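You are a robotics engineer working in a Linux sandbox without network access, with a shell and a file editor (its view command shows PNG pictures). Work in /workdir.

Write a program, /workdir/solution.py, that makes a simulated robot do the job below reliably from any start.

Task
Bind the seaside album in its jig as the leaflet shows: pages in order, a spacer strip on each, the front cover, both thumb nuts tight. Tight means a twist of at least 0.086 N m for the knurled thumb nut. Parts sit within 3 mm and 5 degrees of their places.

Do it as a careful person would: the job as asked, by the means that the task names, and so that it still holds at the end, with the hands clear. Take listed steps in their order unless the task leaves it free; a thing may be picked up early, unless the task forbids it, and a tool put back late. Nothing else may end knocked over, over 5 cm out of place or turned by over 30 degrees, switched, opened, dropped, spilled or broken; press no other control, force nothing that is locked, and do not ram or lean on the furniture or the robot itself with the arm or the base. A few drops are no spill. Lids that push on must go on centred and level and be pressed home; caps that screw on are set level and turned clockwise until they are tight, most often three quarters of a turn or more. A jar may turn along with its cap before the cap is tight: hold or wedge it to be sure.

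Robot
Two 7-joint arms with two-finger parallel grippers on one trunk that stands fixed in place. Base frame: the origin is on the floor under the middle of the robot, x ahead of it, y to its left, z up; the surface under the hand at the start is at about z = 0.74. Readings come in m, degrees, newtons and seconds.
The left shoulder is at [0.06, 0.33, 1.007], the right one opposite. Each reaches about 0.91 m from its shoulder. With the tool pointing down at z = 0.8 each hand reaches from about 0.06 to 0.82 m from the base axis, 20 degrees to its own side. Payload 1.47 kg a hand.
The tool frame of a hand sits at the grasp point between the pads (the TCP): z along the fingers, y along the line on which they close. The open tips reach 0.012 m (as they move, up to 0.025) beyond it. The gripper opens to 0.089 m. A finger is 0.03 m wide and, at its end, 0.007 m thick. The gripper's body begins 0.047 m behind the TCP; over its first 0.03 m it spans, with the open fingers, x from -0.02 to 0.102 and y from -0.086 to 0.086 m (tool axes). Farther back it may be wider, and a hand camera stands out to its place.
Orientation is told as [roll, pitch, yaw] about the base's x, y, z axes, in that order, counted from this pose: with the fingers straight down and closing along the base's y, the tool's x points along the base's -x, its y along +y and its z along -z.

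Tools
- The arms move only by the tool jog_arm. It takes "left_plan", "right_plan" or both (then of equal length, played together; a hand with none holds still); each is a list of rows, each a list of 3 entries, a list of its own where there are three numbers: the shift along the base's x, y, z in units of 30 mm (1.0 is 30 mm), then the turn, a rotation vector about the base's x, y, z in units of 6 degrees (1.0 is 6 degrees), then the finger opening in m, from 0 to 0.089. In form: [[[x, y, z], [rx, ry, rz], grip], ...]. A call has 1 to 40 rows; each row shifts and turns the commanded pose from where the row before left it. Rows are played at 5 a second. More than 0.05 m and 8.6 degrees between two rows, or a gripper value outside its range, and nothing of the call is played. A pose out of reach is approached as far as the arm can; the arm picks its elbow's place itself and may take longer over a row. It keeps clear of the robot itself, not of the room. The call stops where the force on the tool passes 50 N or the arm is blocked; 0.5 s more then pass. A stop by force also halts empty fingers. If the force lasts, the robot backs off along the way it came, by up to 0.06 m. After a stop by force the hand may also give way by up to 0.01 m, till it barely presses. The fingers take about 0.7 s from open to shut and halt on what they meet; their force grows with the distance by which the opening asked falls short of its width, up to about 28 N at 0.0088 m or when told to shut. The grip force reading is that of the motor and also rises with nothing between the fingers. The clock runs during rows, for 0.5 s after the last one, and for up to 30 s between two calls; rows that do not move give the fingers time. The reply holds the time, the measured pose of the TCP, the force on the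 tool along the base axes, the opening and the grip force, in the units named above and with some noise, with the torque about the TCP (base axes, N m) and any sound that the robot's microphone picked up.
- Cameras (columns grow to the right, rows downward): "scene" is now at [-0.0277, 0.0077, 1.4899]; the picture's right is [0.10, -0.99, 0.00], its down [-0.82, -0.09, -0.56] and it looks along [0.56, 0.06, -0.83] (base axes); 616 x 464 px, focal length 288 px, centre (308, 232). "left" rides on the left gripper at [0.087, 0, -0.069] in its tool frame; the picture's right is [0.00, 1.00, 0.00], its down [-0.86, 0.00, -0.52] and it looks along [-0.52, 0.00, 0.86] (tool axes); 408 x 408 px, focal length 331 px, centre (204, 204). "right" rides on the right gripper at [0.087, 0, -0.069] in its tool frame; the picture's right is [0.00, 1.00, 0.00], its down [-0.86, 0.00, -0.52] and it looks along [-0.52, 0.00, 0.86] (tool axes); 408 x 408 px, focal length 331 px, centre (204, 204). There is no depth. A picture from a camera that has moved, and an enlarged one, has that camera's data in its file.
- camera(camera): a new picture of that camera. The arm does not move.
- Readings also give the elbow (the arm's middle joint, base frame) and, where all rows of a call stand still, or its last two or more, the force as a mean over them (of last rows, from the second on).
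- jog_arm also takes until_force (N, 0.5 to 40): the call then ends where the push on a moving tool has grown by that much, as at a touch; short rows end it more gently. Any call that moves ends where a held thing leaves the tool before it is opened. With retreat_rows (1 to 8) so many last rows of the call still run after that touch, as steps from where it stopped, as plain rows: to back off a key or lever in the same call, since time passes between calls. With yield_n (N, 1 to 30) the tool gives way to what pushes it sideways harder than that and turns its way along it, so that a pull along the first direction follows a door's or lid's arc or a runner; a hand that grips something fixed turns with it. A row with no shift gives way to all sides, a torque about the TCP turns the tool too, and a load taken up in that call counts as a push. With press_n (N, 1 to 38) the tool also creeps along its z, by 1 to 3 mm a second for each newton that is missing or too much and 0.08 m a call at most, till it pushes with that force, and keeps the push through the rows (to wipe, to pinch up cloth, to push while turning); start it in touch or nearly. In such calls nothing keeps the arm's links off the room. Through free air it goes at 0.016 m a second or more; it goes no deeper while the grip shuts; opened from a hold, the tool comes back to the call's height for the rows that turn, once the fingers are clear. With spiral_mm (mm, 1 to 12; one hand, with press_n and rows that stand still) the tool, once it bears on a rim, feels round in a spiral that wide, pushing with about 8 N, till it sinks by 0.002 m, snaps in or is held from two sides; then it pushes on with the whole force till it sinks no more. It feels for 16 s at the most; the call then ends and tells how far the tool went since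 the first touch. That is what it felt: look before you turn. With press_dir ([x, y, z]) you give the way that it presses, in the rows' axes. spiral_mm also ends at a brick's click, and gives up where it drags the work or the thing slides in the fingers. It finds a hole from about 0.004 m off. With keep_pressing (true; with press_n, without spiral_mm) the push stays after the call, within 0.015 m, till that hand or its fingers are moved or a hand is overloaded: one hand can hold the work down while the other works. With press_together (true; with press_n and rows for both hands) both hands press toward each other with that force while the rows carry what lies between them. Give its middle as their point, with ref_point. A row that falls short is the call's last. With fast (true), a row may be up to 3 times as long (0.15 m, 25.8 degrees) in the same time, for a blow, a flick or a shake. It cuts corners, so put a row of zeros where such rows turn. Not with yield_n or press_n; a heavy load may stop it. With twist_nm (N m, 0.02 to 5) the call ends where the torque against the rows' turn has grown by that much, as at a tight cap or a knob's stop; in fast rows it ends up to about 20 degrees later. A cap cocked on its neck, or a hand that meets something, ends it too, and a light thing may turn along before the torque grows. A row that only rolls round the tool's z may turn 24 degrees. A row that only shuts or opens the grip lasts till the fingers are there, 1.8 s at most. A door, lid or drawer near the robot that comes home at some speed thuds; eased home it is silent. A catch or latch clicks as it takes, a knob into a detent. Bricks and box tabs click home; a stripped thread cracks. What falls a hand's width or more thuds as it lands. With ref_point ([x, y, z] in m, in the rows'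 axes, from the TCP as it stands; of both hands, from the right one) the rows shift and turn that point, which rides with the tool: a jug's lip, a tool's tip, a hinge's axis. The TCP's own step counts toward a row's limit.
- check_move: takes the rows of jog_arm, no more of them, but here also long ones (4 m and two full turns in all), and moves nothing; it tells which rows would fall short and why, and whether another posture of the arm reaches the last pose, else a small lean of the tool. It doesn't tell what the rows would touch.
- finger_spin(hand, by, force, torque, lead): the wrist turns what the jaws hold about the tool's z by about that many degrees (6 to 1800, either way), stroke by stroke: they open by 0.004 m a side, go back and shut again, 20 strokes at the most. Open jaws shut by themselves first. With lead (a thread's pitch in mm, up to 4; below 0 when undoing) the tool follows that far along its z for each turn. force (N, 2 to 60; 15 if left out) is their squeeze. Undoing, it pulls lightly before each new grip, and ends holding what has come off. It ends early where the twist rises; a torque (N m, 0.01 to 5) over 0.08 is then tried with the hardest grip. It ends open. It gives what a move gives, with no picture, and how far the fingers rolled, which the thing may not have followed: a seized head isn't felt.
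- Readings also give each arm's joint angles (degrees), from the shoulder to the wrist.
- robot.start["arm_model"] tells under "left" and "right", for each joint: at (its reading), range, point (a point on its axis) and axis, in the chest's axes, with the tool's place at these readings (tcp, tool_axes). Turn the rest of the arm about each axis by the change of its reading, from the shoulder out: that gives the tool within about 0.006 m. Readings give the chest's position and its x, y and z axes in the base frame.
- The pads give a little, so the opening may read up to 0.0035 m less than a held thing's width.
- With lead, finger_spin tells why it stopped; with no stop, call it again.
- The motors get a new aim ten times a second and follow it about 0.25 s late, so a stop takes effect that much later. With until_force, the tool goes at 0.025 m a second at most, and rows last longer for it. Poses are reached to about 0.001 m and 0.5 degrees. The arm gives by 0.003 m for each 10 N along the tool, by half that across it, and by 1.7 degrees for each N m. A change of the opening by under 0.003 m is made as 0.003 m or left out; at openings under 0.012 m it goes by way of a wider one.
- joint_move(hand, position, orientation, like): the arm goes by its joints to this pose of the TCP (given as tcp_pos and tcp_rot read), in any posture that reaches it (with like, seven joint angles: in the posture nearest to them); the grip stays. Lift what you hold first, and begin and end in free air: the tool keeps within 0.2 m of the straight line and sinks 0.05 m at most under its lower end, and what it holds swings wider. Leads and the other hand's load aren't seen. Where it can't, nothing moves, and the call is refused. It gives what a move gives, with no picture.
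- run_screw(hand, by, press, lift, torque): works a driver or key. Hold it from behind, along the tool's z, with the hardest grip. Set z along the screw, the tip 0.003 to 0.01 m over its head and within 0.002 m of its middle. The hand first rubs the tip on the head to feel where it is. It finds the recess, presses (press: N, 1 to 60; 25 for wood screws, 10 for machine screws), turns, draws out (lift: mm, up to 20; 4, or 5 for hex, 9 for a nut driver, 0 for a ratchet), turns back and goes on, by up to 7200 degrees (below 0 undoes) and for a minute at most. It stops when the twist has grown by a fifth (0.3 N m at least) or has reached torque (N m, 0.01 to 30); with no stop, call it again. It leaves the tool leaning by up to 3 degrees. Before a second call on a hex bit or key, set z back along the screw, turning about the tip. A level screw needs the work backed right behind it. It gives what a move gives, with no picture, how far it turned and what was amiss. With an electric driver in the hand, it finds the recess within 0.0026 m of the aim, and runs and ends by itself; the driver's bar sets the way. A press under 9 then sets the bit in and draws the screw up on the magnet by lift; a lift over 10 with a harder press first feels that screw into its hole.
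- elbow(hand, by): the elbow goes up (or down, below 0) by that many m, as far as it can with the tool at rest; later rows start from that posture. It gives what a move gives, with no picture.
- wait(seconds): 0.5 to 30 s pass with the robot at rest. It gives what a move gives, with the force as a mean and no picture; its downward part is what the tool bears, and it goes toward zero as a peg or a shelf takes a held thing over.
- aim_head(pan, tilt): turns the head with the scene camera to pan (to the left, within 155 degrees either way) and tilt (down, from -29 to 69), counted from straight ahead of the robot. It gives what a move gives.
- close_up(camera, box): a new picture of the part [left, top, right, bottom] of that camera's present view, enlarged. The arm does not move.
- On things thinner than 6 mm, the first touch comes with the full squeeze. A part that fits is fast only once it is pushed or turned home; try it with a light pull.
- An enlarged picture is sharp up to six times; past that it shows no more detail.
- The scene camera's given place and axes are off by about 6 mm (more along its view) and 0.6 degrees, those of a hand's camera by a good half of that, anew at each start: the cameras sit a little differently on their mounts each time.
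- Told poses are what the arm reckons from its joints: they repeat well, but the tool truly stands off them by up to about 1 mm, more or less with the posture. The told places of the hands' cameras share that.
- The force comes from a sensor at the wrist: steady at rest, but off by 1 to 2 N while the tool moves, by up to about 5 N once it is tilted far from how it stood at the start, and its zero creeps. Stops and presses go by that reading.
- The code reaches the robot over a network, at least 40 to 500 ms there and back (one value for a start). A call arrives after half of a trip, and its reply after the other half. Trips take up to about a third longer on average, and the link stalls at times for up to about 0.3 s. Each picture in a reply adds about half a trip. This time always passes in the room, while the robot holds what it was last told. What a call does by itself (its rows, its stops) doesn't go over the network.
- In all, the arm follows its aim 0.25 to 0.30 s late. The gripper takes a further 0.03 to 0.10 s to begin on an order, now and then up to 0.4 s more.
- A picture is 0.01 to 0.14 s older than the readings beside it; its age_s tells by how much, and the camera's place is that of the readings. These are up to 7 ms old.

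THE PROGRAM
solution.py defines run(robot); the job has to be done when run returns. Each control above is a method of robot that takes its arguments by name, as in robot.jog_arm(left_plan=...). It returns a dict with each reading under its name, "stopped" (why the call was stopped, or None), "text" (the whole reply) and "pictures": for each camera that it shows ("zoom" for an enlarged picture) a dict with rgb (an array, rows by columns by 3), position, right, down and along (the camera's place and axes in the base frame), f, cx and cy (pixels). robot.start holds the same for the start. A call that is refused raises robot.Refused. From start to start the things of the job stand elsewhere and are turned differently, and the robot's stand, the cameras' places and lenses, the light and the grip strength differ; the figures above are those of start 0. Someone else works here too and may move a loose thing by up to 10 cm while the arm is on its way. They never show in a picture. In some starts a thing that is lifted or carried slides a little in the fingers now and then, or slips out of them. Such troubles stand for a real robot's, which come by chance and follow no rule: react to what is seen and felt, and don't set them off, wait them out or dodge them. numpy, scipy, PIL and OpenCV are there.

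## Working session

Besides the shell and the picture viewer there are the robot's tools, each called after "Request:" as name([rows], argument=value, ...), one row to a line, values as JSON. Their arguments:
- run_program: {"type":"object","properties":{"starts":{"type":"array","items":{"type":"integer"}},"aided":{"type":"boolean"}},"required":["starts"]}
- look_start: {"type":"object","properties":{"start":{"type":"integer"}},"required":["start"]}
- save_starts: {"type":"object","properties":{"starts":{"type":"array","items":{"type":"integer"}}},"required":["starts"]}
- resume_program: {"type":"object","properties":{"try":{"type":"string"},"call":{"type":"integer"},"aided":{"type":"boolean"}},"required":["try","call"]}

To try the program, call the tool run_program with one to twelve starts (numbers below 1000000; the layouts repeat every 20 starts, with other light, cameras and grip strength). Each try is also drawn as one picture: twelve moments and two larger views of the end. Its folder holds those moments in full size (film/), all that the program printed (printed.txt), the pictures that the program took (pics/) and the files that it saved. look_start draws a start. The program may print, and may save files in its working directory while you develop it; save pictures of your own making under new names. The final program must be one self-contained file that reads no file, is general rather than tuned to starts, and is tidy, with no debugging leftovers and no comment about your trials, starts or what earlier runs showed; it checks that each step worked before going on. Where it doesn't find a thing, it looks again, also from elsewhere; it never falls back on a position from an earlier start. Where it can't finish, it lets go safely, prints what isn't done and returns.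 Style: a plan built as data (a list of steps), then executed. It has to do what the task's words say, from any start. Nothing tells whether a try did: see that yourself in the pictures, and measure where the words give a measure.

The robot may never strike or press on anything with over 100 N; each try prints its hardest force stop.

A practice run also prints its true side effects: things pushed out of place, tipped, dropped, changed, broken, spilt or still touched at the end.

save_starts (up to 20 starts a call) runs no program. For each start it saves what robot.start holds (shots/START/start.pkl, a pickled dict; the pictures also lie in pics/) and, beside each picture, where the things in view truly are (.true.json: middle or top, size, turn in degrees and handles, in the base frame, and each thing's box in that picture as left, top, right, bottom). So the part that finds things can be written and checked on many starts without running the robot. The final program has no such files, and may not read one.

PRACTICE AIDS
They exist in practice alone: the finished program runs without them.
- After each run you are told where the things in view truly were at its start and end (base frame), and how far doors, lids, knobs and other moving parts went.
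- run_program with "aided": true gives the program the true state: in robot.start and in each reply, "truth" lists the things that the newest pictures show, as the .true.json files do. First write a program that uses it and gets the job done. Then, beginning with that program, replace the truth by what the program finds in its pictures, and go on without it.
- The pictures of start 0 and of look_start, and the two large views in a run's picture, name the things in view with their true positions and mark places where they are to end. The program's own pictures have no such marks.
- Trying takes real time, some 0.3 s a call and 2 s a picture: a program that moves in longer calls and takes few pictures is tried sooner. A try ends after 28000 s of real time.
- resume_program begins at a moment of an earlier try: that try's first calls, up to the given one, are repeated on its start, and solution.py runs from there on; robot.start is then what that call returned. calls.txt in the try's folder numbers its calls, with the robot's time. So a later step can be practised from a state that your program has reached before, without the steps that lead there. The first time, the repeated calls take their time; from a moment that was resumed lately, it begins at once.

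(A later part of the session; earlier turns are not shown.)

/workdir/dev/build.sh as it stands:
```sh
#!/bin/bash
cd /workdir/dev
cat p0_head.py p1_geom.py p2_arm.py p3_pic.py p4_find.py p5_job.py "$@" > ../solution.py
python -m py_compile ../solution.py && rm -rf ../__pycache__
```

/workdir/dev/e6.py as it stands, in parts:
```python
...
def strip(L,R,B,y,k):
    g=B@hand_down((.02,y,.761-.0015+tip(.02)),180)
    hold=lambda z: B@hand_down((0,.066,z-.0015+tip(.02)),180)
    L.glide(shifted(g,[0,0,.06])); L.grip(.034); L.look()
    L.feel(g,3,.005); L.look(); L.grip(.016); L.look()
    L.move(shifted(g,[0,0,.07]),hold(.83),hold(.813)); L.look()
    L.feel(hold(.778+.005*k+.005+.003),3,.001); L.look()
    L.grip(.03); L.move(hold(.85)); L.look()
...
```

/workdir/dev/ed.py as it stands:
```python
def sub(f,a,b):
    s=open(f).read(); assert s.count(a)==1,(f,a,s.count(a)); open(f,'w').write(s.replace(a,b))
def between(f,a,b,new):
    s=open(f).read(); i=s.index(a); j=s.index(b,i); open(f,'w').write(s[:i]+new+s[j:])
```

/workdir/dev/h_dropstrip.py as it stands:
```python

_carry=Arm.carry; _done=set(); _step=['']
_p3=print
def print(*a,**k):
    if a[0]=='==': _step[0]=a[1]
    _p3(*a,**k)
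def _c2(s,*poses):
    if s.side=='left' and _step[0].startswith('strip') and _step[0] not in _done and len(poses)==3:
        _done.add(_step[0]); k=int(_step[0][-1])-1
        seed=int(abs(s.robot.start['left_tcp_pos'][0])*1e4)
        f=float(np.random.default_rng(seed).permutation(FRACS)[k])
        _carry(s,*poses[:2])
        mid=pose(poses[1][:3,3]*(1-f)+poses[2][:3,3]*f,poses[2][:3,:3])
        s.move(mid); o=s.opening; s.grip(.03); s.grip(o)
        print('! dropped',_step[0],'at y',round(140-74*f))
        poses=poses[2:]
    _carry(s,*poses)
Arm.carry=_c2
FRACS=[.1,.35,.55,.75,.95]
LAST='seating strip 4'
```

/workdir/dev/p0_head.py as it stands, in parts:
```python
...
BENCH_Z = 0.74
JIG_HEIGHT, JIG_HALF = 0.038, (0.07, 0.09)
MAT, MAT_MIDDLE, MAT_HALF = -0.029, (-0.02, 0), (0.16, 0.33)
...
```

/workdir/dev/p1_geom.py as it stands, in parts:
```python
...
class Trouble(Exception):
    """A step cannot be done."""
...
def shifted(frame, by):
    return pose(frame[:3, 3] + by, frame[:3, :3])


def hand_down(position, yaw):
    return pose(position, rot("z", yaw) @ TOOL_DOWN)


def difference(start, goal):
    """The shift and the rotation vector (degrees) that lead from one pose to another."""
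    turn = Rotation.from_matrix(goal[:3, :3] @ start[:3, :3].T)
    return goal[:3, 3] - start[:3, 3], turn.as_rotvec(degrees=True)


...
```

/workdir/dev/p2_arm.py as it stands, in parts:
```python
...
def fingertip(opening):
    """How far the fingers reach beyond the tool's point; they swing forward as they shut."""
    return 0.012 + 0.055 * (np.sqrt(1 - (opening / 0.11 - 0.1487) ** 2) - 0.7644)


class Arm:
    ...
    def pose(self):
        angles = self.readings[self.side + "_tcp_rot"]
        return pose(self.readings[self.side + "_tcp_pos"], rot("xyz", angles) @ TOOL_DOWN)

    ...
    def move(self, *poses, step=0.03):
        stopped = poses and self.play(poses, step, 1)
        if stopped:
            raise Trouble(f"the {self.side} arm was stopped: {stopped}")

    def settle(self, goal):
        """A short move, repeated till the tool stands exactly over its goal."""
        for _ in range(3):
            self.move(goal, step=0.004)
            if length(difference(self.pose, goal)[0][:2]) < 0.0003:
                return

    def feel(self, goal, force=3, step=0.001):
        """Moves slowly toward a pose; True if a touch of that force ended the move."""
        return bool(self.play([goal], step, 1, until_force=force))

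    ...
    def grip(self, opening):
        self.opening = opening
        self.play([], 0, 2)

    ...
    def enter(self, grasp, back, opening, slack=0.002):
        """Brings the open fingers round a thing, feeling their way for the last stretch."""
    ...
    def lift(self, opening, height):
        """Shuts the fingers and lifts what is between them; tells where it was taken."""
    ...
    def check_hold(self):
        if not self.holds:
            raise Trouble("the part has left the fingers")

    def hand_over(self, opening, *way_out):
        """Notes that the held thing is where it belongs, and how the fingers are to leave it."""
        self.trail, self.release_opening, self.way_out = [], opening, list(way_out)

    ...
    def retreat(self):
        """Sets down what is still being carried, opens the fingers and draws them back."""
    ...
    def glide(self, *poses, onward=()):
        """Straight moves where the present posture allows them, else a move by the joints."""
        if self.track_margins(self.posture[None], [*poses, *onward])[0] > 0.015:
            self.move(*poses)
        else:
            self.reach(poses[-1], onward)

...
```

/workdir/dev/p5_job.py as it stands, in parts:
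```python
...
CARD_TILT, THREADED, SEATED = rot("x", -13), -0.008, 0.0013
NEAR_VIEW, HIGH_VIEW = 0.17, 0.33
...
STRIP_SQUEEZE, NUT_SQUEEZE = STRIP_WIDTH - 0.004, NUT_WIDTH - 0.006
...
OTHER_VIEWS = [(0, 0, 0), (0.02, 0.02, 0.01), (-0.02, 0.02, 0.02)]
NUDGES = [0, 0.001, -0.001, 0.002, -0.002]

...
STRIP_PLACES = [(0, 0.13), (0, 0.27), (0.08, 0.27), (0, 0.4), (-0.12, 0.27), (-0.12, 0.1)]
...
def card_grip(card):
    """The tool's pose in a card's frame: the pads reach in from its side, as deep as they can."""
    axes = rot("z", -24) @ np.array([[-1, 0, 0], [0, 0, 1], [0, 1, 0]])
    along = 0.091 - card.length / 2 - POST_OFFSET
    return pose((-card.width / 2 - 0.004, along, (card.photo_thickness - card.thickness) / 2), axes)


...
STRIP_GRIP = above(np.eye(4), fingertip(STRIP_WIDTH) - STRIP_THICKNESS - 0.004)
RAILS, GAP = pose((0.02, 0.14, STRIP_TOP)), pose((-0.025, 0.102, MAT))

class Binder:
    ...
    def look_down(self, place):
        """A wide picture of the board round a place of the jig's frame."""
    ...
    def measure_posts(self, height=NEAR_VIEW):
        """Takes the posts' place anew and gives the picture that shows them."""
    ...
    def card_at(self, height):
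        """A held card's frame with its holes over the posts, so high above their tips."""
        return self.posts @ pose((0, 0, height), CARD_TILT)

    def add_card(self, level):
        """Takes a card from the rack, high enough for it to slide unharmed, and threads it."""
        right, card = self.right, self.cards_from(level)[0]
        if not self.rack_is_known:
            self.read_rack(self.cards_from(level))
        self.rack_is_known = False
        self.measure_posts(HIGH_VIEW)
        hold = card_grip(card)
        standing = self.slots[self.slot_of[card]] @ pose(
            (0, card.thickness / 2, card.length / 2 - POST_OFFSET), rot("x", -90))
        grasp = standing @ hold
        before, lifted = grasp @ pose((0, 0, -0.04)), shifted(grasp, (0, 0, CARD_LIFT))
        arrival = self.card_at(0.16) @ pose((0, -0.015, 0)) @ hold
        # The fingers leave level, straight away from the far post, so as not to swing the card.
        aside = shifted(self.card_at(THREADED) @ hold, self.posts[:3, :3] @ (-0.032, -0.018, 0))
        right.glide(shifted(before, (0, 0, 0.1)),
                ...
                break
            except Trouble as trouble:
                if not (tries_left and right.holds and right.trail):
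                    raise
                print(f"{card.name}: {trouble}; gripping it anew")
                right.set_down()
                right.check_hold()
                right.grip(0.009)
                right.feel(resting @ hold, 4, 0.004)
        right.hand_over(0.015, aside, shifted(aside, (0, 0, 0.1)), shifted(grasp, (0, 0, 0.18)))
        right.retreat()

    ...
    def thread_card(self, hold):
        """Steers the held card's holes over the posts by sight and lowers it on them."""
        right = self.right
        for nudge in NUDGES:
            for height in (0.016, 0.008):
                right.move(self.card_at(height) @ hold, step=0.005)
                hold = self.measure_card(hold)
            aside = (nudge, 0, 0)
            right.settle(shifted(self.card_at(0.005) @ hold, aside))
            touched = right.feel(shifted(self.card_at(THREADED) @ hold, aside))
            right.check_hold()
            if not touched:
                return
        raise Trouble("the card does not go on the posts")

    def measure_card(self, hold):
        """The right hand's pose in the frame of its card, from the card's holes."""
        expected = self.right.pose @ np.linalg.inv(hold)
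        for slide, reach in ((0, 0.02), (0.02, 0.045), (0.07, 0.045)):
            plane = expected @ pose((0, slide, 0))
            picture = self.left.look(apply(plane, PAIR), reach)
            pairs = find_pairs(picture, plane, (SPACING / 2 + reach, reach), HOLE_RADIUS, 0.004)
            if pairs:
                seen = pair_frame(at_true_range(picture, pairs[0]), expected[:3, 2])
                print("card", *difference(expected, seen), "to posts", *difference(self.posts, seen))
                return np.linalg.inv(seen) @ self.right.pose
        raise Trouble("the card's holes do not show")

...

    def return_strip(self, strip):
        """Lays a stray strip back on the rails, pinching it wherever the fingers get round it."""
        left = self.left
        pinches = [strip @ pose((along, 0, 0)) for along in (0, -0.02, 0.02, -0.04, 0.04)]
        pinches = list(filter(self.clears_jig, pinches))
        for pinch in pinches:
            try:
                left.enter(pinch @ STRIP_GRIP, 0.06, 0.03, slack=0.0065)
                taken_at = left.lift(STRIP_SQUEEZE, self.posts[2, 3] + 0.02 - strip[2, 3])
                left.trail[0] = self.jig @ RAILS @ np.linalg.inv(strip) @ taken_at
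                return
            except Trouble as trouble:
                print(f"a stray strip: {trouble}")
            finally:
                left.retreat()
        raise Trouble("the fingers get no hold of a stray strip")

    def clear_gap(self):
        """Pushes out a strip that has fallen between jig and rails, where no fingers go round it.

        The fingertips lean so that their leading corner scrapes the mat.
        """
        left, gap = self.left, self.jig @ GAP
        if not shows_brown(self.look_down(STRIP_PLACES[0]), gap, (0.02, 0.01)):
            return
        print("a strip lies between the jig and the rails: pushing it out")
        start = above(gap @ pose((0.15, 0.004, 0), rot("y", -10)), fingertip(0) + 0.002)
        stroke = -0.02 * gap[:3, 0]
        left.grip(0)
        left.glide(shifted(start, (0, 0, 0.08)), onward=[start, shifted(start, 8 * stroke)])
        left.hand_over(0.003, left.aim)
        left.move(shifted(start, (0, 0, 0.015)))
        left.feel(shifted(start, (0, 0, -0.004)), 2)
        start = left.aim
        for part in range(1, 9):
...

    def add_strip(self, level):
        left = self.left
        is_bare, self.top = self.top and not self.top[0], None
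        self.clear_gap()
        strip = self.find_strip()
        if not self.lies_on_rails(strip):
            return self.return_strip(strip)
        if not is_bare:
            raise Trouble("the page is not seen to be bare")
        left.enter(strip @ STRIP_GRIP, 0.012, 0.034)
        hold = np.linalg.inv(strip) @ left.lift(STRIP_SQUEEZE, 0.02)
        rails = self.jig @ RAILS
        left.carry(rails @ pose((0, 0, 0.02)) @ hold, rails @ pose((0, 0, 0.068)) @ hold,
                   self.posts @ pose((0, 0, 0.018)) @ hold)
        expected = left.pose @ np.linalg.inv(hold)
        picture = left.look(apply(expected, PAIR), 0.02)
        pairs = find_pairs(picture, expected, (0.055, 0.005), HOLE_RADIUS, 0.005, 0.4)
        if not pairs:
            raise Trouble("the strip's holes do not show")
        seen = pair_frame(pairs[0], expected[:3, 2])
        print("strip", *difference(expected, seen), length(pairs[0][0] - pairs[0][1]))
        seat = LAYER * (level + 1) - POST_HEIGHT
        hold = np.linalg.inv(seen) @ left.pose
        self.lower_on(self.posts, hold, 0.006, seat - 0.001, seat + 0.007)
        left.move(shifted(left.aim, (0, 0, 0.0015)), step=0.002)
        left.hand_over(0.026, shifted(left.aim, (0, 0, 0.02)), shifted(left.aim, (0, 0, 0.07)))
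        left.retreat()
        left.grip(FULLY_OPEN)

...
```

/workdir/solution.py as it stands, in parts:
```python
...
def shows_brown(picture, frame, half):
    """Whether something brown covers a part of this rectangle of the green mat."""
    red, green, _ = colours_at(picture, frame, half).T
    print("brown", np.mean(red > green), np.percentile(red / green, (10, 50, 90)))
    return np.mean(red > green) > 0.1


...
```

View /workdir/view/a.png

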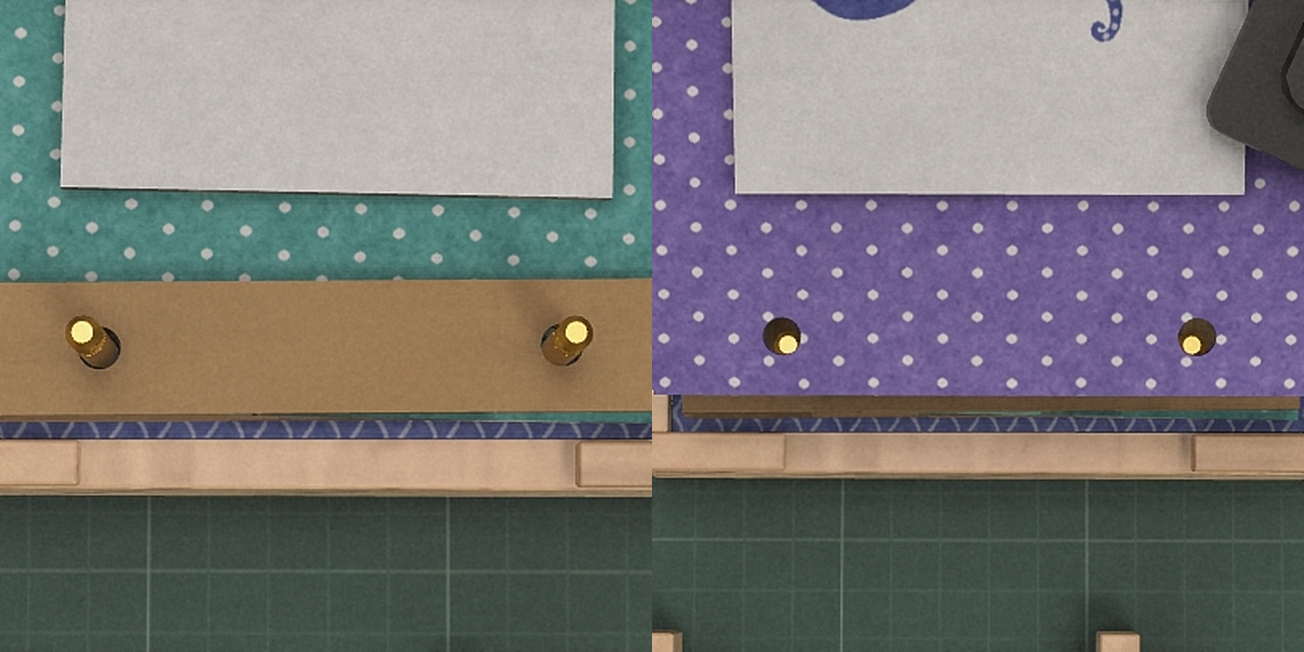

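```bash
cd /workdir/dev; python - <<'E'
from ed import *
between('p5_job.py','    def return_strip','    def add_strip','''    def return_strip(self, strip):
        """Lays a stray strip back on the rails, pinching it wherever the fingers get round it."""
        left = self.left
        pinches = [strip @ pose((side * along, 0, 0))
                   for along in (0.01, 0.04, 0.058, 0.062) for side in (1, -1)]
        for pinch in filter(self.clears_jig, pinches):
            try:
                left.enter(pinch @ STRIP_GRIP, 0.06, 0.03, slack=0.0065)
                taken_at = left.lift(STRIP_SQUEEZE, self.posts[2, 3] + 0.02 - strip[2, 3])
                left.trail[0] = self.jig @ RAILS @ np.linalg.inv(strip) @ taken_at
                return
            except Trouble as trouble:
                print(f"a stray strip: {trouble}")
            finally:
                left.retreat()
        # In the gap before the rails there is no room for the fingers, till an end sticks out.
        self.shove((-0.1, 0.11), (-0.036, 0.11), 90)

    def shove(self, start, end, yaw):
        """Moves the shut fingers, flat side ahead, along the mat between two places."""
        left = self.left
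        start, end = (self.jig @ hand_down((*place, MAT + fingertip(0)), yaw)
                      for place in (start, end))
        left.grip(0)
        left.glide(shifted(start, (0, 0, 0.08)), onward=[start, end])
        left.hand_over(0.003, left.aim)
        left.move(shifted(start, (0, 0, 0.025)))
        left.feel(shifted(start, (0, 0, -0.003)), 2, 0.0015)
        stroke = difference(start, end)[0]
        left.feel(shifted(left.aim, stroke), 4, 0.004)
        left.move(shifted(left.aim, -0.05 * stroke), shifted(left.aim, (0, 0, 0.08)))
        left.way_out = []

''')
sub('p5_job.py','''        self.clear_gap()
''','''        if shows_brown(self.look_down(STRIP_PLACES[0]), self.jig @ GAP, (0.03, 0.01)):
            print("a strip has fallen before the rails: laying it flat")
            self.shove((0.005, 0.15), (0.005, 0.126), 180)
''')
sub('p5_job.py','pose((-0.025, 0.102, MAT))','pose((0, 0.102, MAT))')
sub('p0_head.py','(0.07, 0.09)','(0.068, 0.09)')
between('p5_job.py','        for nudge in NUDGES:','    def measure_card','''        for nudge in NUDGES:
            for height in (0.016, 0.008):
                right.move(self.card_at(height) @ hold, step=0.005)
                hold = self.measure_card(hold)
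            right.settle(shifted(self.card_at(0.005) @ hold, nudge))
            goal = shifted(self.card_at(THREADED) @ hold, nudge)
            # Once the holes are round the tapered tips, a firmer push lets these centre the card.
            if right.feel(goal) and right.pose[2, 3] - goal[2, 3] < 0.0045:
                print("! firmer", right.pose[2, 3] - goal[2, 3])
                right.feel(goal, 5)
            right.check_hold()
            if right.pose[2, 3] - goal[2, 3] < 0.0015:
                return
        raise Trouble("the card does not go on the posts")

''')
sub('p5_job.py','NUDGES = [0, 0.001, -0.001, 0.002, -0.002]','NUDGES = np.array([(0, 0, 0), (-1, 0, 0), (1, 0, 0), (0, -1, 0), (0, 1, 0)]) / 1000')
sub('p5_job.py','''        self.measure_posts(HIGH_VIEW)
        hold = card_grip(card)''','''        self.measure_posts(HIGH_VIEW)
        hold = card_grip(card)''')
sub('p5_job.py','''                right.feel(resting @ hold, 4, 0.004)
''','''                right.feel(resting @ hold, 4, 0.004)
                self.measure_posts(HIGH_VIEW)
''')
E
sed -i "s/^FRACS=.*/FRACS=[.5,.62,.75,.95,1.0]/" h_dropstrip.py; ./build.sh devhook.py h_dropstrip.py
```

```text
(no output)
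```

Request:
run_program(starts=[4005,4010])

```text
start 4005: the program ran to its end; ended at 479 s after 251 calls; force stops 0; side effects: none; picture: runs/046_start4005/film.png
truly, at the start (base frame, m): whale album page middle [0.4, -0.24, 0.825], turned 90.0 degrees; spacer strip middle [0.42, 0.12, 0.762], turned -90.0 degrees; seahorse album page middle [0.4, -0.152, 0.825], turned 90.0 degrees; spacer strip middle [0.42, 0.172, 0.762], turned -90.0 degrees; octopus album page middle [0.4, -0.284, 0.825], turned 90.0 degrees; spacer strip middle [0.42, 0.224, 0.762], turned -90.0 degrees; compass album page middle [0.4, -0.196, 0.825], turned 90.0 degrees; spacer strip middle [0.42, 0.276, 0.762], turned -90.0 degrees; album front cover middle [0.4, -0.331, 0.828], turned -3.0 degrees; knurled thumb nut middle [0.295, 0.14, 0.755], turned 90.0 degrees; knurled thumb nut middle [0.294, 0.212, 0.755], turned -166.0 degrees; album back cover middle [0.4, -0.02, 0.792], turned -90.0 degrees; album leaflet middle [0.659, -0.06, 0.873], turned -88.0 degrees; album project board middle [0.38, -0.02, 0.76], turned -90.0 degrees
truly, at the end (base frame, m): whale album page middle [0.398, -0.019, 0.78], turned -91.0 degrees; spacer strip middle [0.418, 0.082, 0.75], turned -89.0 degrees; seahorse album page middle [0.4, -0.151, 0.825], turned 90.0 degrees; spacer strip middle [0.42, 0.172, 0.762], turned -90.0 degrees; octopus album page middle [0.4, -0.283, 0.825], turned 90.0 degrees; spacer strip middle [0.42, 0.224, 0.762], turned -90.0 degrees; compass album page middle [0.4, -0.195, 0.825], turned 90.0 degrees; spacer strip middle [0.42, 0.276, 0.762], turned -90.0 degrees; album front cover middle [0.4, -0.331, 0.828], turned -2.0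 degrees; knurled thumb nut middle [0.295, 0.14, 0.755], turned 90.0 degrees; knurled thumb nut middle [0.294, 0.212, 0.755], turned -166.0 degrees; cotton cloth middle [0.548, 0.519, 0.759], its own corners [[0.619, 0.631, 0.755], [0.523, 0.595, 0.741], [0.414, 0.587, 0.741], [0.594, 0.413, 0.741]], 31% lying open; album back cover middle [0.4, -0.019, 0.792], turned -90.0 degrees; album project board middle [0.38, -0.02, 0.76], turned -90.0 degrees
! firmer 0.002672650793846265
! dropped strip 1 at y 103
strip 1: the part has left the fingers
a strip has fallen before the rails: laying it flat
a strip has fallen before the rails: laying it flat
a strip has fallen before the rails: laying it flat
a strip has fallen before the rails: laying it flat
a strip has fallen before the rails: laying it flat
a strip has fallen before the rails: laying it flat
a strip has fallen before the rails: laying it flat
Not done: strip 1, seating strip 1, page 2, seating page 2, strip 2, seating strip 2, page 3, seating page 3, strip 3, seating strip 3, page 4, seating page 4, strip 4, seating strip 4
cpu 13.4

start 4010: the program ran to its end; ended at 438 s after 244 calls; force stops 0; side effects: none; picture: runs/046_start4010/film.png
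truly, at the start (base frame, m): whale album page middle [0.65, -0.19, 0.825], turned 90.0 degrees; spacer strip middle [0.67, 0.17, 0.762], turned -90.0 degrees; seahorse album page middle [0.65, -0.102, 0.825], turned 90.0 degrees; spacer strip middle [0.67, 0.222, 0.762], turned -90.0 degrees; octopus album page middle [0.65, -0.234, 0.825], turned 90.0 degrees; spacer strip middle [0.67, 0.274, 0.762], turned -90.0 degrees; compass album page middle [0.65, -0.146, 0.825], turned 90.0 degrees; spacer strip middle [0.67, 0.326, 0.762], turned -90.0 degrees; album front cover middle [0.65, -0.279, 0.828], turned 90.0 degrees; knurled thumb nut middle [0.563, 0.184, 0.755], turned -48.0 degrees; knurled thumb nut middle [0.545, 0.27, 0.755], turned 90.0 degrees; album back cover middle [0.65, 0.03, 0.792], turned -90.0 degrees; album project board middle [0.63, 0.03, 0.76], turned -90.0 degrees
truly, at the end (base frame, m): whale album page middle [0.651, 0.031, 0.78], turned -90.0 degrees; spacer strip middle [0.651, 0.137, 0.75], turned -90.0 degrees; seahorse album page middle [0.65, -0.101, 0.825], turned 90.0 degrees; spacer strip middle [0.67, 0.222, 0.762], turned -90.0 degrees; octopus album page middle [0.65, -0.233, 0.825], turned 90.0 degrees; spacer strip middle [0.67, 0.274, 0.762], turned -90.0 degrees; compass album page middle [0.65, -0.145, 0.825], turned 90.0 degrees; spacer strip middle [0.67, 0.326, 0.762], turned -90.0 degrees; album front cover middle [0.65, -0.281, 0.828], turned -3.0 degrees; knurled thumb nut middle [0.563, 0.184, 0.755], turned -48.0 degrees; knurled thumb nut middle [0.545, 0.27, 0.755], turned 90.0 degrees; cotton cloth middle [0.798, 0.569, 0.759], its own corners [[0.869, 0.681, 0.755], [0.773, 0.645, 0.741], [0.664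, 0.637, 0.741], [0.844, 0.463, 0.741]], 31% lying open; album back cover middle [0.651, 0.03, 0.792], turned -90.0 degrees; album project board middle [0.63, 0.03, 0.76], turned -90.0 degrees
! rubbing 0.018299999999999983
! dropped strip 1 at y 70
strip 1: the part has left the fingers
a strip has fallen before the rails: laying it flat
a strip has fallen before the rails: laying it flat
a strip has fallen before the rails: laying it flat
a strip has fallen before the rails: laying it flat
a strip has fallen before the rails: laying it flat
a strip has fallen before the rails: laying it flat
a strip has fallen before the rails: laying it flat
Not done: strip 1, seating strip 1, page 2, seating page 2, strip 2, seating strip 2, page 3, seating page 3, strip 3, seating strip 3, page 4, seating page 4, strip 4, seating strip 4
cpu 12.2
```

```bash
cd /workdir/dev; wc -l p*.py; cat p0_head.py p1_geom.py p2_arm.py
```

```text
   49 p0_head.py
  195 p1_geom.py
  294 p2_arm.py
   84 p3_pic.py
  186 p4_find.py
  664 p5_job.py
 1472 total
"""Bind the seaside album: pages in the leaflet's order, a spacer on each, the cover, two nuts.

The right hand takes the cards from the rack by their faces and threads them on the posts while
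the left hand's camera watches. The left hand adds the spacer strips and the nuts.
Lengths are in metres and angles in degrees, except joint values (radians).
"""
from dataclasses import dataclass
from functools import partial
from itertools import combinations
from typing import Callable

import cv2
import numpy as np
from scipy import ndimage
from scipy.optimize import least_squares, linear_sum_assignment
from scipy.spatial.transform import Rotation

# ---------------------------------------------------------------------------------------------
# The kit. The jig's frame lies in the middle of the back cover's face, with y toward the spine.
# A card's or a strip's frame lies on its face, between its holes.

BENCH_Z = 0.74
JIG_HEIGHT, JIG_HALF = 0.038, (0.068, 0.09)
MAT, MAT_MIDDLE, MAT_HALF = -0.029, (-0.02, 0), (0.16, 0.33)
POST_HEIGHT, POST_OFFSET, SPACING = 0.032, 0.066, 0.07
PAIR = np.array([[-SPACING / 2, 0, 0], [SPACING / 2, 0, 0]])
TIP_RADIUS, HOLE_RADIUS = 0.0016, 0.0032
SLOT_LENGTH, SLOT_WIDTH, SLOT_TOP = 0.124, 0.017, -0.008
STRIP_LENGTH, STRIP_WIDTH, STRIP_THICKNESS, STRIP_TOP = 0.114, 0.02, 0.003, -0.014
NUT_WIDTH, NUT_HEIGHT, NUT_TOP_RADIUS = 0.018, 0.013, 0.0078


@dataclass(frozen=True)
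class Card:
    name: str
    hue: float
    length: float = 0.152
    width: float = 0.114
    thickness: float = 0.002
    photo_thickness: float = 0.003


PAGES = [Card("compass page", 18), Card("whale page", 50), Card("seahorse page", 178),
         Card("octopus page", 258)]
COVER = Card("front cover", 228, length=0.158, width=0.12, thickness=0.003, photo_thickness=0)
LAYER = PAGES[0].thickness + STRIP_THICKNESS
ALBUM_TOP = len(PAGES) * LAYER + COVER.thickness
NUT_PITCH_MM, TIGHT = 0.7, 0.086

# ---------------------------------------------------------------------------------------------
# Poses

UP = np.array([0.0, 0.0, 1.0])
TOOL_DOWN = np.diag([-1.0, 1.0, -1.0])


class Trouble(Exception):
    """A step cannot be done."""


def rot(axis, degrees):
    return Rotation.from_euler(axis, degrees, degrees=True).as_matrix()


def pose(position=(0, 0, 0), axes=np.eye(3)):
    matrix = np.eye(4)
    matrix[:3, :3], matrix[:3, 3] = axes, position
    return matrix


def apply(frame, points):
    return np.asarray(points, float) @ frame[:3, :3].T + frame[:3, 3]


def shifted(frame, by):
    return pose(frame[:3, 3] + by, frame[:3, :3])


def hand_down(position, yaw):
    return pose(position, rot("z", yaw) @ TOOL_DOWN)


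def difference(start, goal):
    """The shift and the rotation vector (degrees) that lead from one pose to another."""
    turn = Rotation.from_matrix(goal[:3, :3] @ start[:3, :3].T)
    return goal[:3, 3] - start[:3, 3], turn.as_rotvec(degrees=True)


def heading(vector):
    return np.degrees(np.arctan2(vector[1], vector[0]))


def length(vector):
    return float(np.linalg.norm(vector))


# ---------------------------------------------------------------------------------------------
# The arms' kinematics and bulk. The robot keeps clear of itself but not of the room, so the
# postures are chosen here.

LINK_OFFSETS = np.array([[0, 0, 0], [0, 0, 0], [0, -0.293, 0], [0.0525, 0, 0],
                         [0.0775, -0.3425, 0], [0, 0, 0], [0.076, 0.097, 0]])
LINK_TWISTS = [rot("x", angle) for angle in (0, -90, 90, 90, 90, 90, -90)]
FLANGE_TO_TCP = 0.15
JOINT_LOW = np.radians([-175, -116, -175, -1, -175, -95, -175])
JOINT_HIGH = np.radians([175, 118, 175, 183, 175, 178, 175])

# Balls that cover the arm: link, centre in that link's frame, radius.
BALLS = np.array([
    (0, 0, 0, -0.22, 0.055), (0, 0, 0, -0.15, 0.05), (1, 0, 0, -0.08, 0.048), (1, 0, 0, 0, 0.05),
    (2, 0, 0, 0.085, 0.048), (2, 0, -0.06, 0.085, 0.046), (2, 0, -0.12, 0.08, 0.046),
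    (2, 0, -0.115, 0, 0.05), (2, 0, -0.18, 0, 0.047),
    (3, 0, 0, -0.06, 0.045), (3, 0.015, 0, 0, 0.047), (3, 0.0525, 0, 0, 0.047),
    (4, 0, 0, 0.07, 0.045), (4, 0.06, -0.07, 0.055, 0.045), (4, 0.0775, -0.085, 0, 0.048),
    (4, 0.0775, -0.15, 0, 0.043),
    (5, 0, 0, -0.14, 0.04), (5, 0, 0.04, -0.08, 0.036), (5, 0, 0.058, -0.04, 0.036),
    (5, 0, 0.058, 0, 0.036),
    (6, 0, 0, 0.02, 0.046), (6, 0.04, 0, 0.005, 0.043), (6, 0.076, -0.003, 0, 0.043),
    (6, 0.076, 0.06, 0, 0.041),
    (7, 0, 0, 0.02, 0.042), (7, 0, 0.022, 0.065, 0.036), (7, 0, -0.022, 0.065, 0.036),
    (7, -0.05, 0, 0.05, 0.024), (7, 0.06, 0, 0.05, 0.016), (7, 0.087, 0, 0.078, 0.025),
    (7, 0, 0.055, 0.095, 0.028), (7, 0, -0.055, 0.095, 0.028), (7, 0, 0.02, 0.15, 0.03),
    (7, 0, -0.02, 0.15, 0.03)])
BALL_LINK, BALL_CENTRE, BALL_RADIUS = BALLS[:, 0].astype(int), BALLS[:, 1:4], BALLS[:, 4]
BALL_PAIRS = np.nonzero((BALL_LINK[None] - BALL_LINK[:, None] >= 3) & (BALL_LINK[None] >= 5))


def link_frames(shoulder, postures):
    """Origins and axes of the base and the seven links, for rows of joint values."""
    count = len(postures)
    origins, axes = [np.tile(shoulder, (count, 1))], [np.tile(np.eye(3), (count, 1, 1))]
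    for offset, twist, angle in zip(LINK_OFFSETS, LINK_TWISTS, postures.T):
        origins.append(origins[-1] + axes[-1] @ offset)
        axes.append(axes[-1] @ twist @ Rotation.from_rotvec(np.outer(angle, UP)).as_matrix())
    return np.stack(origins, 1), np.stack(axes, 1)


def tool_poses(shoulder, postures):
    origins, axes = link_frames(shoulder, postures)
    return [pose(o + a[:, 2] * FLANGE_TO_TCP, a) for o, a in zip(origins[:, 7], axes[:, 7])]


def ball_centres(shoulder, postures):
    origins, axes = link_frames(shoulder, postures)
    return origins[:, BALL_LINK] + np.einsum("nkij,kj->nki", axes[:, BALL_LINK], BALL_CENTRE)


def postures_for(shoulder, goal):
    """All postures that put the tool at a pose, for a range of values of the last joint."""
    upper, fore = LINK_OFFSETS[3] + [0, 0, 0.293], LINK_OFFSETS[4]
    flange = goal[:3, 3] - goal[:3, 2] * FLANGE_TO_TCP - shoulder
    found = []
    for q7 in np.radians(np.arange(-172, 173, 2)):
        link6 = goal[:3, :3] @ rot("z", -np.degrees(q7)) @ LINK_TWISTS[6].T
        wrist = flange - link6 @ LINK_OFFSETS[6]
        bend = (upper @ upper + fore @ fore - wrist @ wrist) / (2 * length(upper) * length(fore))
        if abs(bend) > 1:
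            continue
        q4 = np.arccos(bend) - np.arctan2(upper[0], upper[2]) - np.arctan2(fore[0], -fore[1])
        elbow = LINK_TWISTS[3] @ rot("z", np.degrees(q4))
        reach, forearm = (upper + elbow @ fore) / length(wrist), -elbow[:, 1]
        plane = np.column_stack([reach, np.cross([0, 1, 0], reach), [0, 1, 0]])
        ahead = wrist / length(wrist)
        side = np.cross(ahead, [0.1, 0.2, 1])
        side /= length(side)
        third = np.cross(ahead, side)
        # The arm's plane swings about the shoulder-wrist line till joints 5 and 6 are square.
        swing = (forearm @ plane[:, 1]) * np.array([side @ link6[:, 2], third @ link6[:, 2]])
        needed = -(forearm @ reach) * (ahead @ link6[:, 2])
        if length(swing) <= abs(needed):
            continue
        for sign in (1, -1):
            angle = np.arctan2(swing[1], swing[0]) + sign * np.arccos(needed / length(swing))
            across = side * np.cos(angle) + third * np.sin(angle)
            link3 = np.column_stack([ahead, across, np.cross(ahead, across)]) @ plane.T
            rest = (link3 @ elbow @ LINK_TWISTS[4]).T @ link6
            q5, q6 = np.arctan2(rest[0, 2], -rest[1, 2]), np.arctan2(rest[2, 0], rest[2, 1])
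            for lean in (1, -1):
                q1 = np.arctan2(lean * link3[1, 2], lean * link3[0, 2])
                q2 = lean * np.arccos(np.clip(link3[2, 2], -1, 1))
                q3 = np.arctan2(lean * link3[2, 1], -lean * link3[2, 0])
                found.append([q1, q2, q3, q4, q5, q6, q7])
    found = np.reshape(found, (-1, 7))
    return found[np.all((found > JOINT_LOW) & (found < JOINT_HIGH), axis=1)]


def nudged(shoulder, postures, goal):
    """The postures after one least step toward a pose, in which joints near their ends lag."""
    origins, axes = link_frames(shoulder, postures)
    tcp, spin = origins[:, 7] + axes[:, 7, :, 2] * FLANGE_TO_TCP, axes[:, 1:, :, 2]
    rates = np.concatenate([np.cross(spin, tcp[:, None] - origins[:, 1:]), spin], 2)
    askew = Rotation.from_matrix(goal[:3, :3] @ axes[:, 7].transpose(0, 2, 1)).as_rotvec()
    error = np.hstack([goal[:3, 3] - tcp, askew])[..., None]

    def least_step(weights):
        weighted = rates * weights[..., None]
        normal = rates.transpose(0, 2, 1) @ weighted + 1e-5 * np.eye(6)
        return (weighted @ np.linalg.solve(normal, error))[..., 0]

    rising = least_step(np.ones_like(postures)) > 0
    travel = np.where(rising, JOINT_HIGH - postures, postures - JOINT_LOW)
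    return postures + least_step(np.clip(travel / np.radians(8), 0.1, 1) ** 2)


def follow(shoulder, postures, poses):
    """The postures (start, step, joint) that straight moves through these poses lead to."""
    track, here = [postures], tool_poses(shoulder, postures[:1])[0]
    for goal in poses:
        shift, turn = difference(here, goal)
        steps = int(max(length(shift) / 0.02, length(turn) / 6)) + 1
        for part in np.arange(1, steps + 1) / steps:
            axes = Rotation.from_rotvec(turn * part, degrees=True).as_matrix() @ here[:3, :3]
            aim = pose(here[:3, 3] + shift * part, axes)
            track.append(nudged(shoulder, nudged(shoulder, track[-1], aim), aim))
        here = goal
    return np.stack(track, 1)


class Room:
    """What the arms must keep clear of: bench, side wall, head and boxes round the things."""

    HEAD = [(np.eye(4), (-0.12, -0.03, 0), (-0.06, 0.03, 1.6)),
            (np.eye(4), (-0.13, -0.08, 1.4), (0.03, 0.08, 1.6))]

    def __init__(self):
        self.wall_y = -np.inf
        self.boxes = []

    def gaps(self, centres, at_work):
        """Gap of each ball. A hand at work may come close to the bench and to the parts."""
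        def to_boxes(boxes):
            gap = np.full(centres.shape[:2], np.inf)
            for frame, low, high in boxes:
                local = apply(np.linalg.inv(frame), centres)
                outside = np.maximum(np.maximum(low - local, local - high), 0)
                gap = np.minimum(gap, np.linalg.norm(outside, axis=2))
            return gap

        near = np.minimum(centres[..., 2] - BENCH_Z, to_boxes(self.boxes))
        near[:, (BALL_LINK < 2) | (at_work & (BALL_LINK == 7))] = np.inf
        far = np.minimum(centres[..., 1] - self.wall_y, to_boxes(self.HEAD))
        return np.minimum(near, far) - BALL_RADIUS


# ---------------------------------------------------------------------------------------------
# Moving an arm

FULLY_OPEN = 0.088


def fingertip(opening):
    """How far the fingers reach beyond the tool's point; they swing forward as they shut."""
    return 0.012 + 0.055 * (np.sqrt(1 - (opening / 0.11 - 0.1487) ** 2) - 0.7644)


class Arm:
    def __init__(self, robot, side, readings, room):
        self.robot, self.side, self.readings, self.room = robot, side, readings, room
        self.other = None
        self.opening = self.release_opening = FULLY_OPEN
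        self.trail, self.way_out = [], []
        shoulder = robot.start["arm_model"][side]["point"][0]
        self.shoulder = np.add(shoulder, robot.start["chest position"])
        mirror = -1 if side == "left" else 1
        self.joint_signs = np.array([mirror, 1, mirror, -1, mirror, 1, mirror])
        self.joint_zeros = np.array([0, 0, 0, 180, 0, 0, 0])
        self.mount = np.linalg.inv(self.pose) @ Picture(robot.start["pictures"][side]).frame
        self.correction = np.eye(4)
        self.aim = self.pose
        self.random = np.random.default_rng(0)

    @property
    def pose(self):
        angles = self.readings[self.side + "_tcp_rot"]
        return pose(self.readings[self.side + "_tcp_pos"], rot("xyz", angles) @ TOOL_DOWN)

    @property
    def posture(self):
        told = np.array(self.readings[self.side + "_joint angles"])
        return np.radians(self.joint_zeros + self.joint_signs * told)

    @property
    def width(self):
        return self.readings[self.side + "_gripper_width"]

    @property
    def holds(self):
        return self.width > self.opening + 0.001

    @property
    def twist(self):
        """The torque against a clockwise turn of a tool that points down."""
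        return self.readings[self.side + "_ft_torque"][2]

    def call(self, control, **arguments):
        reply = getattr(self.robot, control)(**arguments)
        self.readings.update(reply)
        if control != "wait":
            self.aim = self.pose
        return reply

    # Straight moves

    def rows(self, poses, step):
        rows, here = [], self.aim
        for goal in poses:
            shift, turn = difference(here, goal)
            count = int(max(length(shift) / step, length(turn) / min(8, 400 * step))) + 1
            rows += [[list(shift / count / 0.03), list(turn / count / 6), self.opening]] * count
            here = goal
        return rows

    def play(self, poses, step, rest, **guards):
        """Plays straight moves and then rows at rest; tells why they were stopped, or None."""
        goal = poses[-1] if poses else self.aim
        rows = self.rows(poses, step) + [[[0, 0, 0], [0, 0, 0], self.opening]] * rest
        for first in range(0, len(rows), 40):
            reply = self.call("jog_arm", **{self.side + "_plan": rows[first:first + 40]}, **guards)
            if reply["stopped"]:
                return reply["stopped"]
        # Very small turns are not played at once, so the turn asked for is kept as the aim.
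        if length(difference(self.pose, goal)[1]) < 2:
            self.aim = pose(self.pose[:3, 3], goal[:3, :3])
        return None

    def move(self, *poses, step=0.03):
        stopped = poses and self.play(poses, step, 1)
        if stopped:
            raise Trouble(f"the {self.side} arm was stopped: {stopped}")

    def settle(self, goal):
        """A short move, repeated till the tool stands exactly over its goal."""
        for _ in range(3):
            self.move(goal, step=0.004)
            if length(difference(self.pose, goal)[0][:2]) < 0.0003:
                return

    def feel(self, goal, force=3, step=0.001):
        """Moves slowly toward a pose; True if a touch of that force ended the move."""
        return bool(self.play([goal], step, 1, until_force=force))

    def spiral(self):
        """Presses lightly and feels round till what the tool bears on sinks."""
        rows = [[[0, 0, 0], [0, 0, 0], self.opening]] * 5
        self.call("jog_arm", **{self.side + "_plan": rows}, press_n=5, spiral_mm=3)

    def grip(self, opening):
        self.opening = opening
        self.play([], 0, 2)

    # Holding things. The trail leads from where the held thing was taken to where it is now; the
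    # way out leads the open fingers from between the parts into free air.

    def enter(self, grasp, back, opening, slack=0.002):
        """Brings the open fingers round a thing, feeling their way for the last stretch."""
        before = grasp @ pose((0, 0, -back))
        self.grip(opening)
        self.release_opening, self.way_out = opening, [self.aim]
        self.move(before)
        self.way_out.insert(0, before)
        if self.feel(grasp, 3.5, 0.003):
            if length(difference(self.pose, grasp)[0]) > slack:
                raise Trouble("the fingers do not go round the part")
            self.move(self.aim @ pose((0, 0, -0.0005)))

    def lift(self, opening, height):
        """Shuts the fingers and lifts what is between them; tells where it was taken."""
        self.grip(opening)
        taken_at = self.pose
        if not self.holds or self.width > opening + 0.008:
            raise Trouble("the part is not between the fingers")
        if self.feel(shifted(self.aim, (0, 0, 0.015)), 15, 0.005):
            raise Trouble("the part does not come along")
        self.trail = [taken_at, shifted(taken_at, (0, 0, height))]
        self.move(self.trail[-1], step=0.025)
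        return taken_at

    def carry(self, *poses):
        for goal in poses:
            self.move(goal, step=0.025)
            self.trail.append(goal)
        self.check_hold()

    def check_hold(self):
        if not self.holds:
            raise Trouble("the part has left the fingers")

    def hand_over(self, opening, *way_out):
        """Notes that the held thing is where it belongs, and how the fingers are to leave it."""
        self.trail, self.release_opening, self.way_out = [], opening, list(way_out)

    def set_down(self):
        """Goes back along the trail and lowers the held thing where it begins, till it touches."""
        (start, *trail), self.trail = self.trail, []
        blocked = self.play(trail[::-1], 0.02, 1)
        self.way_out = [self.aim]
        if self.holds:
            if not blocked:
                self.move(shifted(start, (0, 0, self.aim[2, 3] - start[2, 3])), step=0.02)
            self.feel(shifted(self.aim, (0, 0, start[2, 3] - 0.01 - self.aim[2, 3])), 3, 0.004)
            drawn = self.aim @ pose((0, 0, -0.04))
            self.way_out = [drawn, shifted(drawn, (0, 0, 0.08))]

    def retreat(self):
        """Sets down what is still being carried, opens the fingers and draws them back."""
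        if self.trail:
            self.set_down()
        if self.way_out:
            for extra in (0, 0.005, 0.01):
                self.grip(self.release_opening + extra)
                if self.width > self.release_opening - 0.003:
                    break
            else:
                raise Trouble("the fingers do not open")
            self.move(self.way_out[0], step=0.006)
            self.move(*self.way_out[1:])
            self.way_out = []

    # Moves by the joints

    def margins(self, postures, at_work=False):
        """For each posture, the least gap to the room, to the robot and to the joints' ends."""
        centres = ball_centres(self.shoulder, postures)
        first, second = BALL_PAIRS
        own = np.linalg.norm(centres[:, first] - centres[:, second], axis=2)
        own -= BALL_RADIUS[first] + BALL_RADIUS[second]
        theirs = ball_centres(self.other.shoulder, self.other.posture[None])[0]
        square = (centres ** 2).sum(2)[..., None] + (theirs ** 2).sum(1) - 2 * centres @ theirs.T
        other = (np.sqrt(abs(square)) - BALL_RADIUS).min(2) - BALL_RADIUS
        ends = 0.4 * np.minimum(postures - JOINT_LOW, JOINT_HIGH - postures)
        return np.hstack([self.room.gaps(centres, at_work), own, other, ends]).min(1)

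    def track_margins(self, postures, poses):
        """The least margin along straight moves through the poses, from each posture."""
        track = follow(self.shoulder, postures, poses)
        margins = np.array([self.margins(one, at_work=True).min() for one in track])
        jerk = abs(np.diff(track, axis=1)).max(axis=(1, 2), initial=0)
        return np.minimum(margins, 0.2 * (np.radians(30) - jerk))

    def best_postures(self, goal, onward):
        """Postures at a pose from which the onward poses can be followed, the best first."""
        postures = postures_for(self.shoulder, goal)
        if len(postures):
            postures = postures[self.margins(postures, at_work=True) > 0.005]
        if not len(postures):
            return postures
        margins = self.track_margins(postures, onward)
        elbow_height = link_frames(self.shoulder, postures)[0][:, 4, 2]
        upright = np.maximum(np.radians(10) - abs(postures[:, 1]), 0)
        way = np.linalg.norm(postures - self.posture, axis=1)
        merit = np.minimum(margins, 0.05) + 0.03 * elbow_height - 0.002 * way - 0.05 * upright
        order = np.argsort(-merit)
        return postures[order[margins[order] > 0.005]]

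    def is_free(self, start, end, least):
        """Whether the straight line in joint space keeps the margin, or no less than its ends."""
        parts = np.linspace(0, 1, int(abs(end - start).max() / 0.04) + 2)
        margins = self.margins(start + np.outer(parts, end - start))
        return margins.min() >= min(least, margins[0] - 0.001, margins[-1] - 0.001)

    def route(self, start, end):
        """Postures to pass on a free way from start to end, or None."""
        for least in (0.04, 0.02, 0.008):
            if self.is_free(start, end, least):
                return [end]
            for count in (1, 2):
                parts = np.arange(1, count + 1)[:, None] / (count + 1)
                for spread in np.linspace(0.15, 1.0, 150):
                    way = start + parts * (end - start) + self.random.normal(0, spread, (count, 7))
                    legs = zip([start, *way], [*way, end])
                    if (self.margins(way).min() > least and abs(way[:, 1]).min() > 0.17
                            and all(self.is_free(a, b, least) for a, b in legs)):
                        return [*way, end]
        return None

    def swing(self, end):
        """Goes by the joints to a posture, in legs that keep the tool near a straight line.

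        Tells whether the arm took the postures that were meant.
        """
        line = np.linspace(self.posture, end, 13)
        poses = tool_poses(self.shoulder, line)
        points = np.array([one[:3, 3] for one in poses])
        bow = np.linalg.norm(points - np.linspace(points[0], points[-1], 13), axis=1).max()
        sag = min(points[0, 2], points[-1, 2]) - points[:, 2].min()
        if bow > 0.16 or sag > 0.04:
            # With the upper arm upright, a pose does not tell the first and third joints apart.
            halfway = max(line[[6, 5, 7, 4, 8]], key=lambda posture: min(abs(posture[1]), 0.2))
            return self.swing(halfway) and self.swing(end)
        angles = Rotation.from_matrix(poses[-1][:3, :3] @ TOOL_DOWN).as_euler("xyz", degrees=True)
        like = (np.degrees(end) - self.joint_zeros) * self.joint_signs
        try:
            reply = self.call("joint_move", hand=self.side, position=list(points[-1]),
                              orientation=list(angles), like=list(like))
        except self.robot.Refused:
            return False
        if reply["stopped"]:
            raise Trouble(f"the {self.side} arm was stopped: {reply['stopped']}")
        return abs(self.posture - end).max() < np.radians(25)

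    def reach(self, goal, onward=()):
        """Goes through free air to a pose, in a posture that suits the straight moves to come."""
        postures = self.best_postures(goal, onward)
        for attempt in range(5):
            ends = np.roll(postures, -attempt, axis=0)[::2][:6]
            way = next(filter(None, (self.route(self.posture, end) for end in ends)), None)
            if way is None:
                break
            all(self.swing(posture) for posture in way)
            if (length(difference(self.pose, goal)[0]) < 0.01
                    and self.track_margins(self.posture[None], [goal, *onward])[0] > 0.003):
                return
        raise Trouble(f"the {self.side} arm finds no free way to {goal[:3, 3].round(3)}")

    def glide(self, *poses, onward=()):
        """Straight moves where the present posture allows them, else a move by the joints."""
        if self.track_margins(self.posture[None], [*poses, *onward])[0] > 0.015:
            self.move(*poses)
        else:
            self.reach(poses[-1], onward)

    # The hand's camera

    def viewing(self, eye, yaw, lean=0):
        """The tool pose that puts the camera at a place, looking down or leaning forward."""
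        axes = rot("z", yaw + 90) @ rot("x", 180 + lean)
        return pose(eye, axes) @ np.linalg.inv(self.mount)

    def look(self, at=None, margin=0.01):
        """A picture from the hand's camera; with points, an enlarged one of them."""
        if at is None:
            data = self.robot.camera(camera=self.side)["pictures"][self.side]
        else:
            whole = Picture(self.robot.start["pictures"][self.side])
            whole.frame = self.pose @ self.mount @ self.correction
            reply = self.robot.close_up(camera=self.side, box=whole.box_round(at, margin))
            data = reply["pictures"]["zoom"]
        return Picture(data, self.correction)
```

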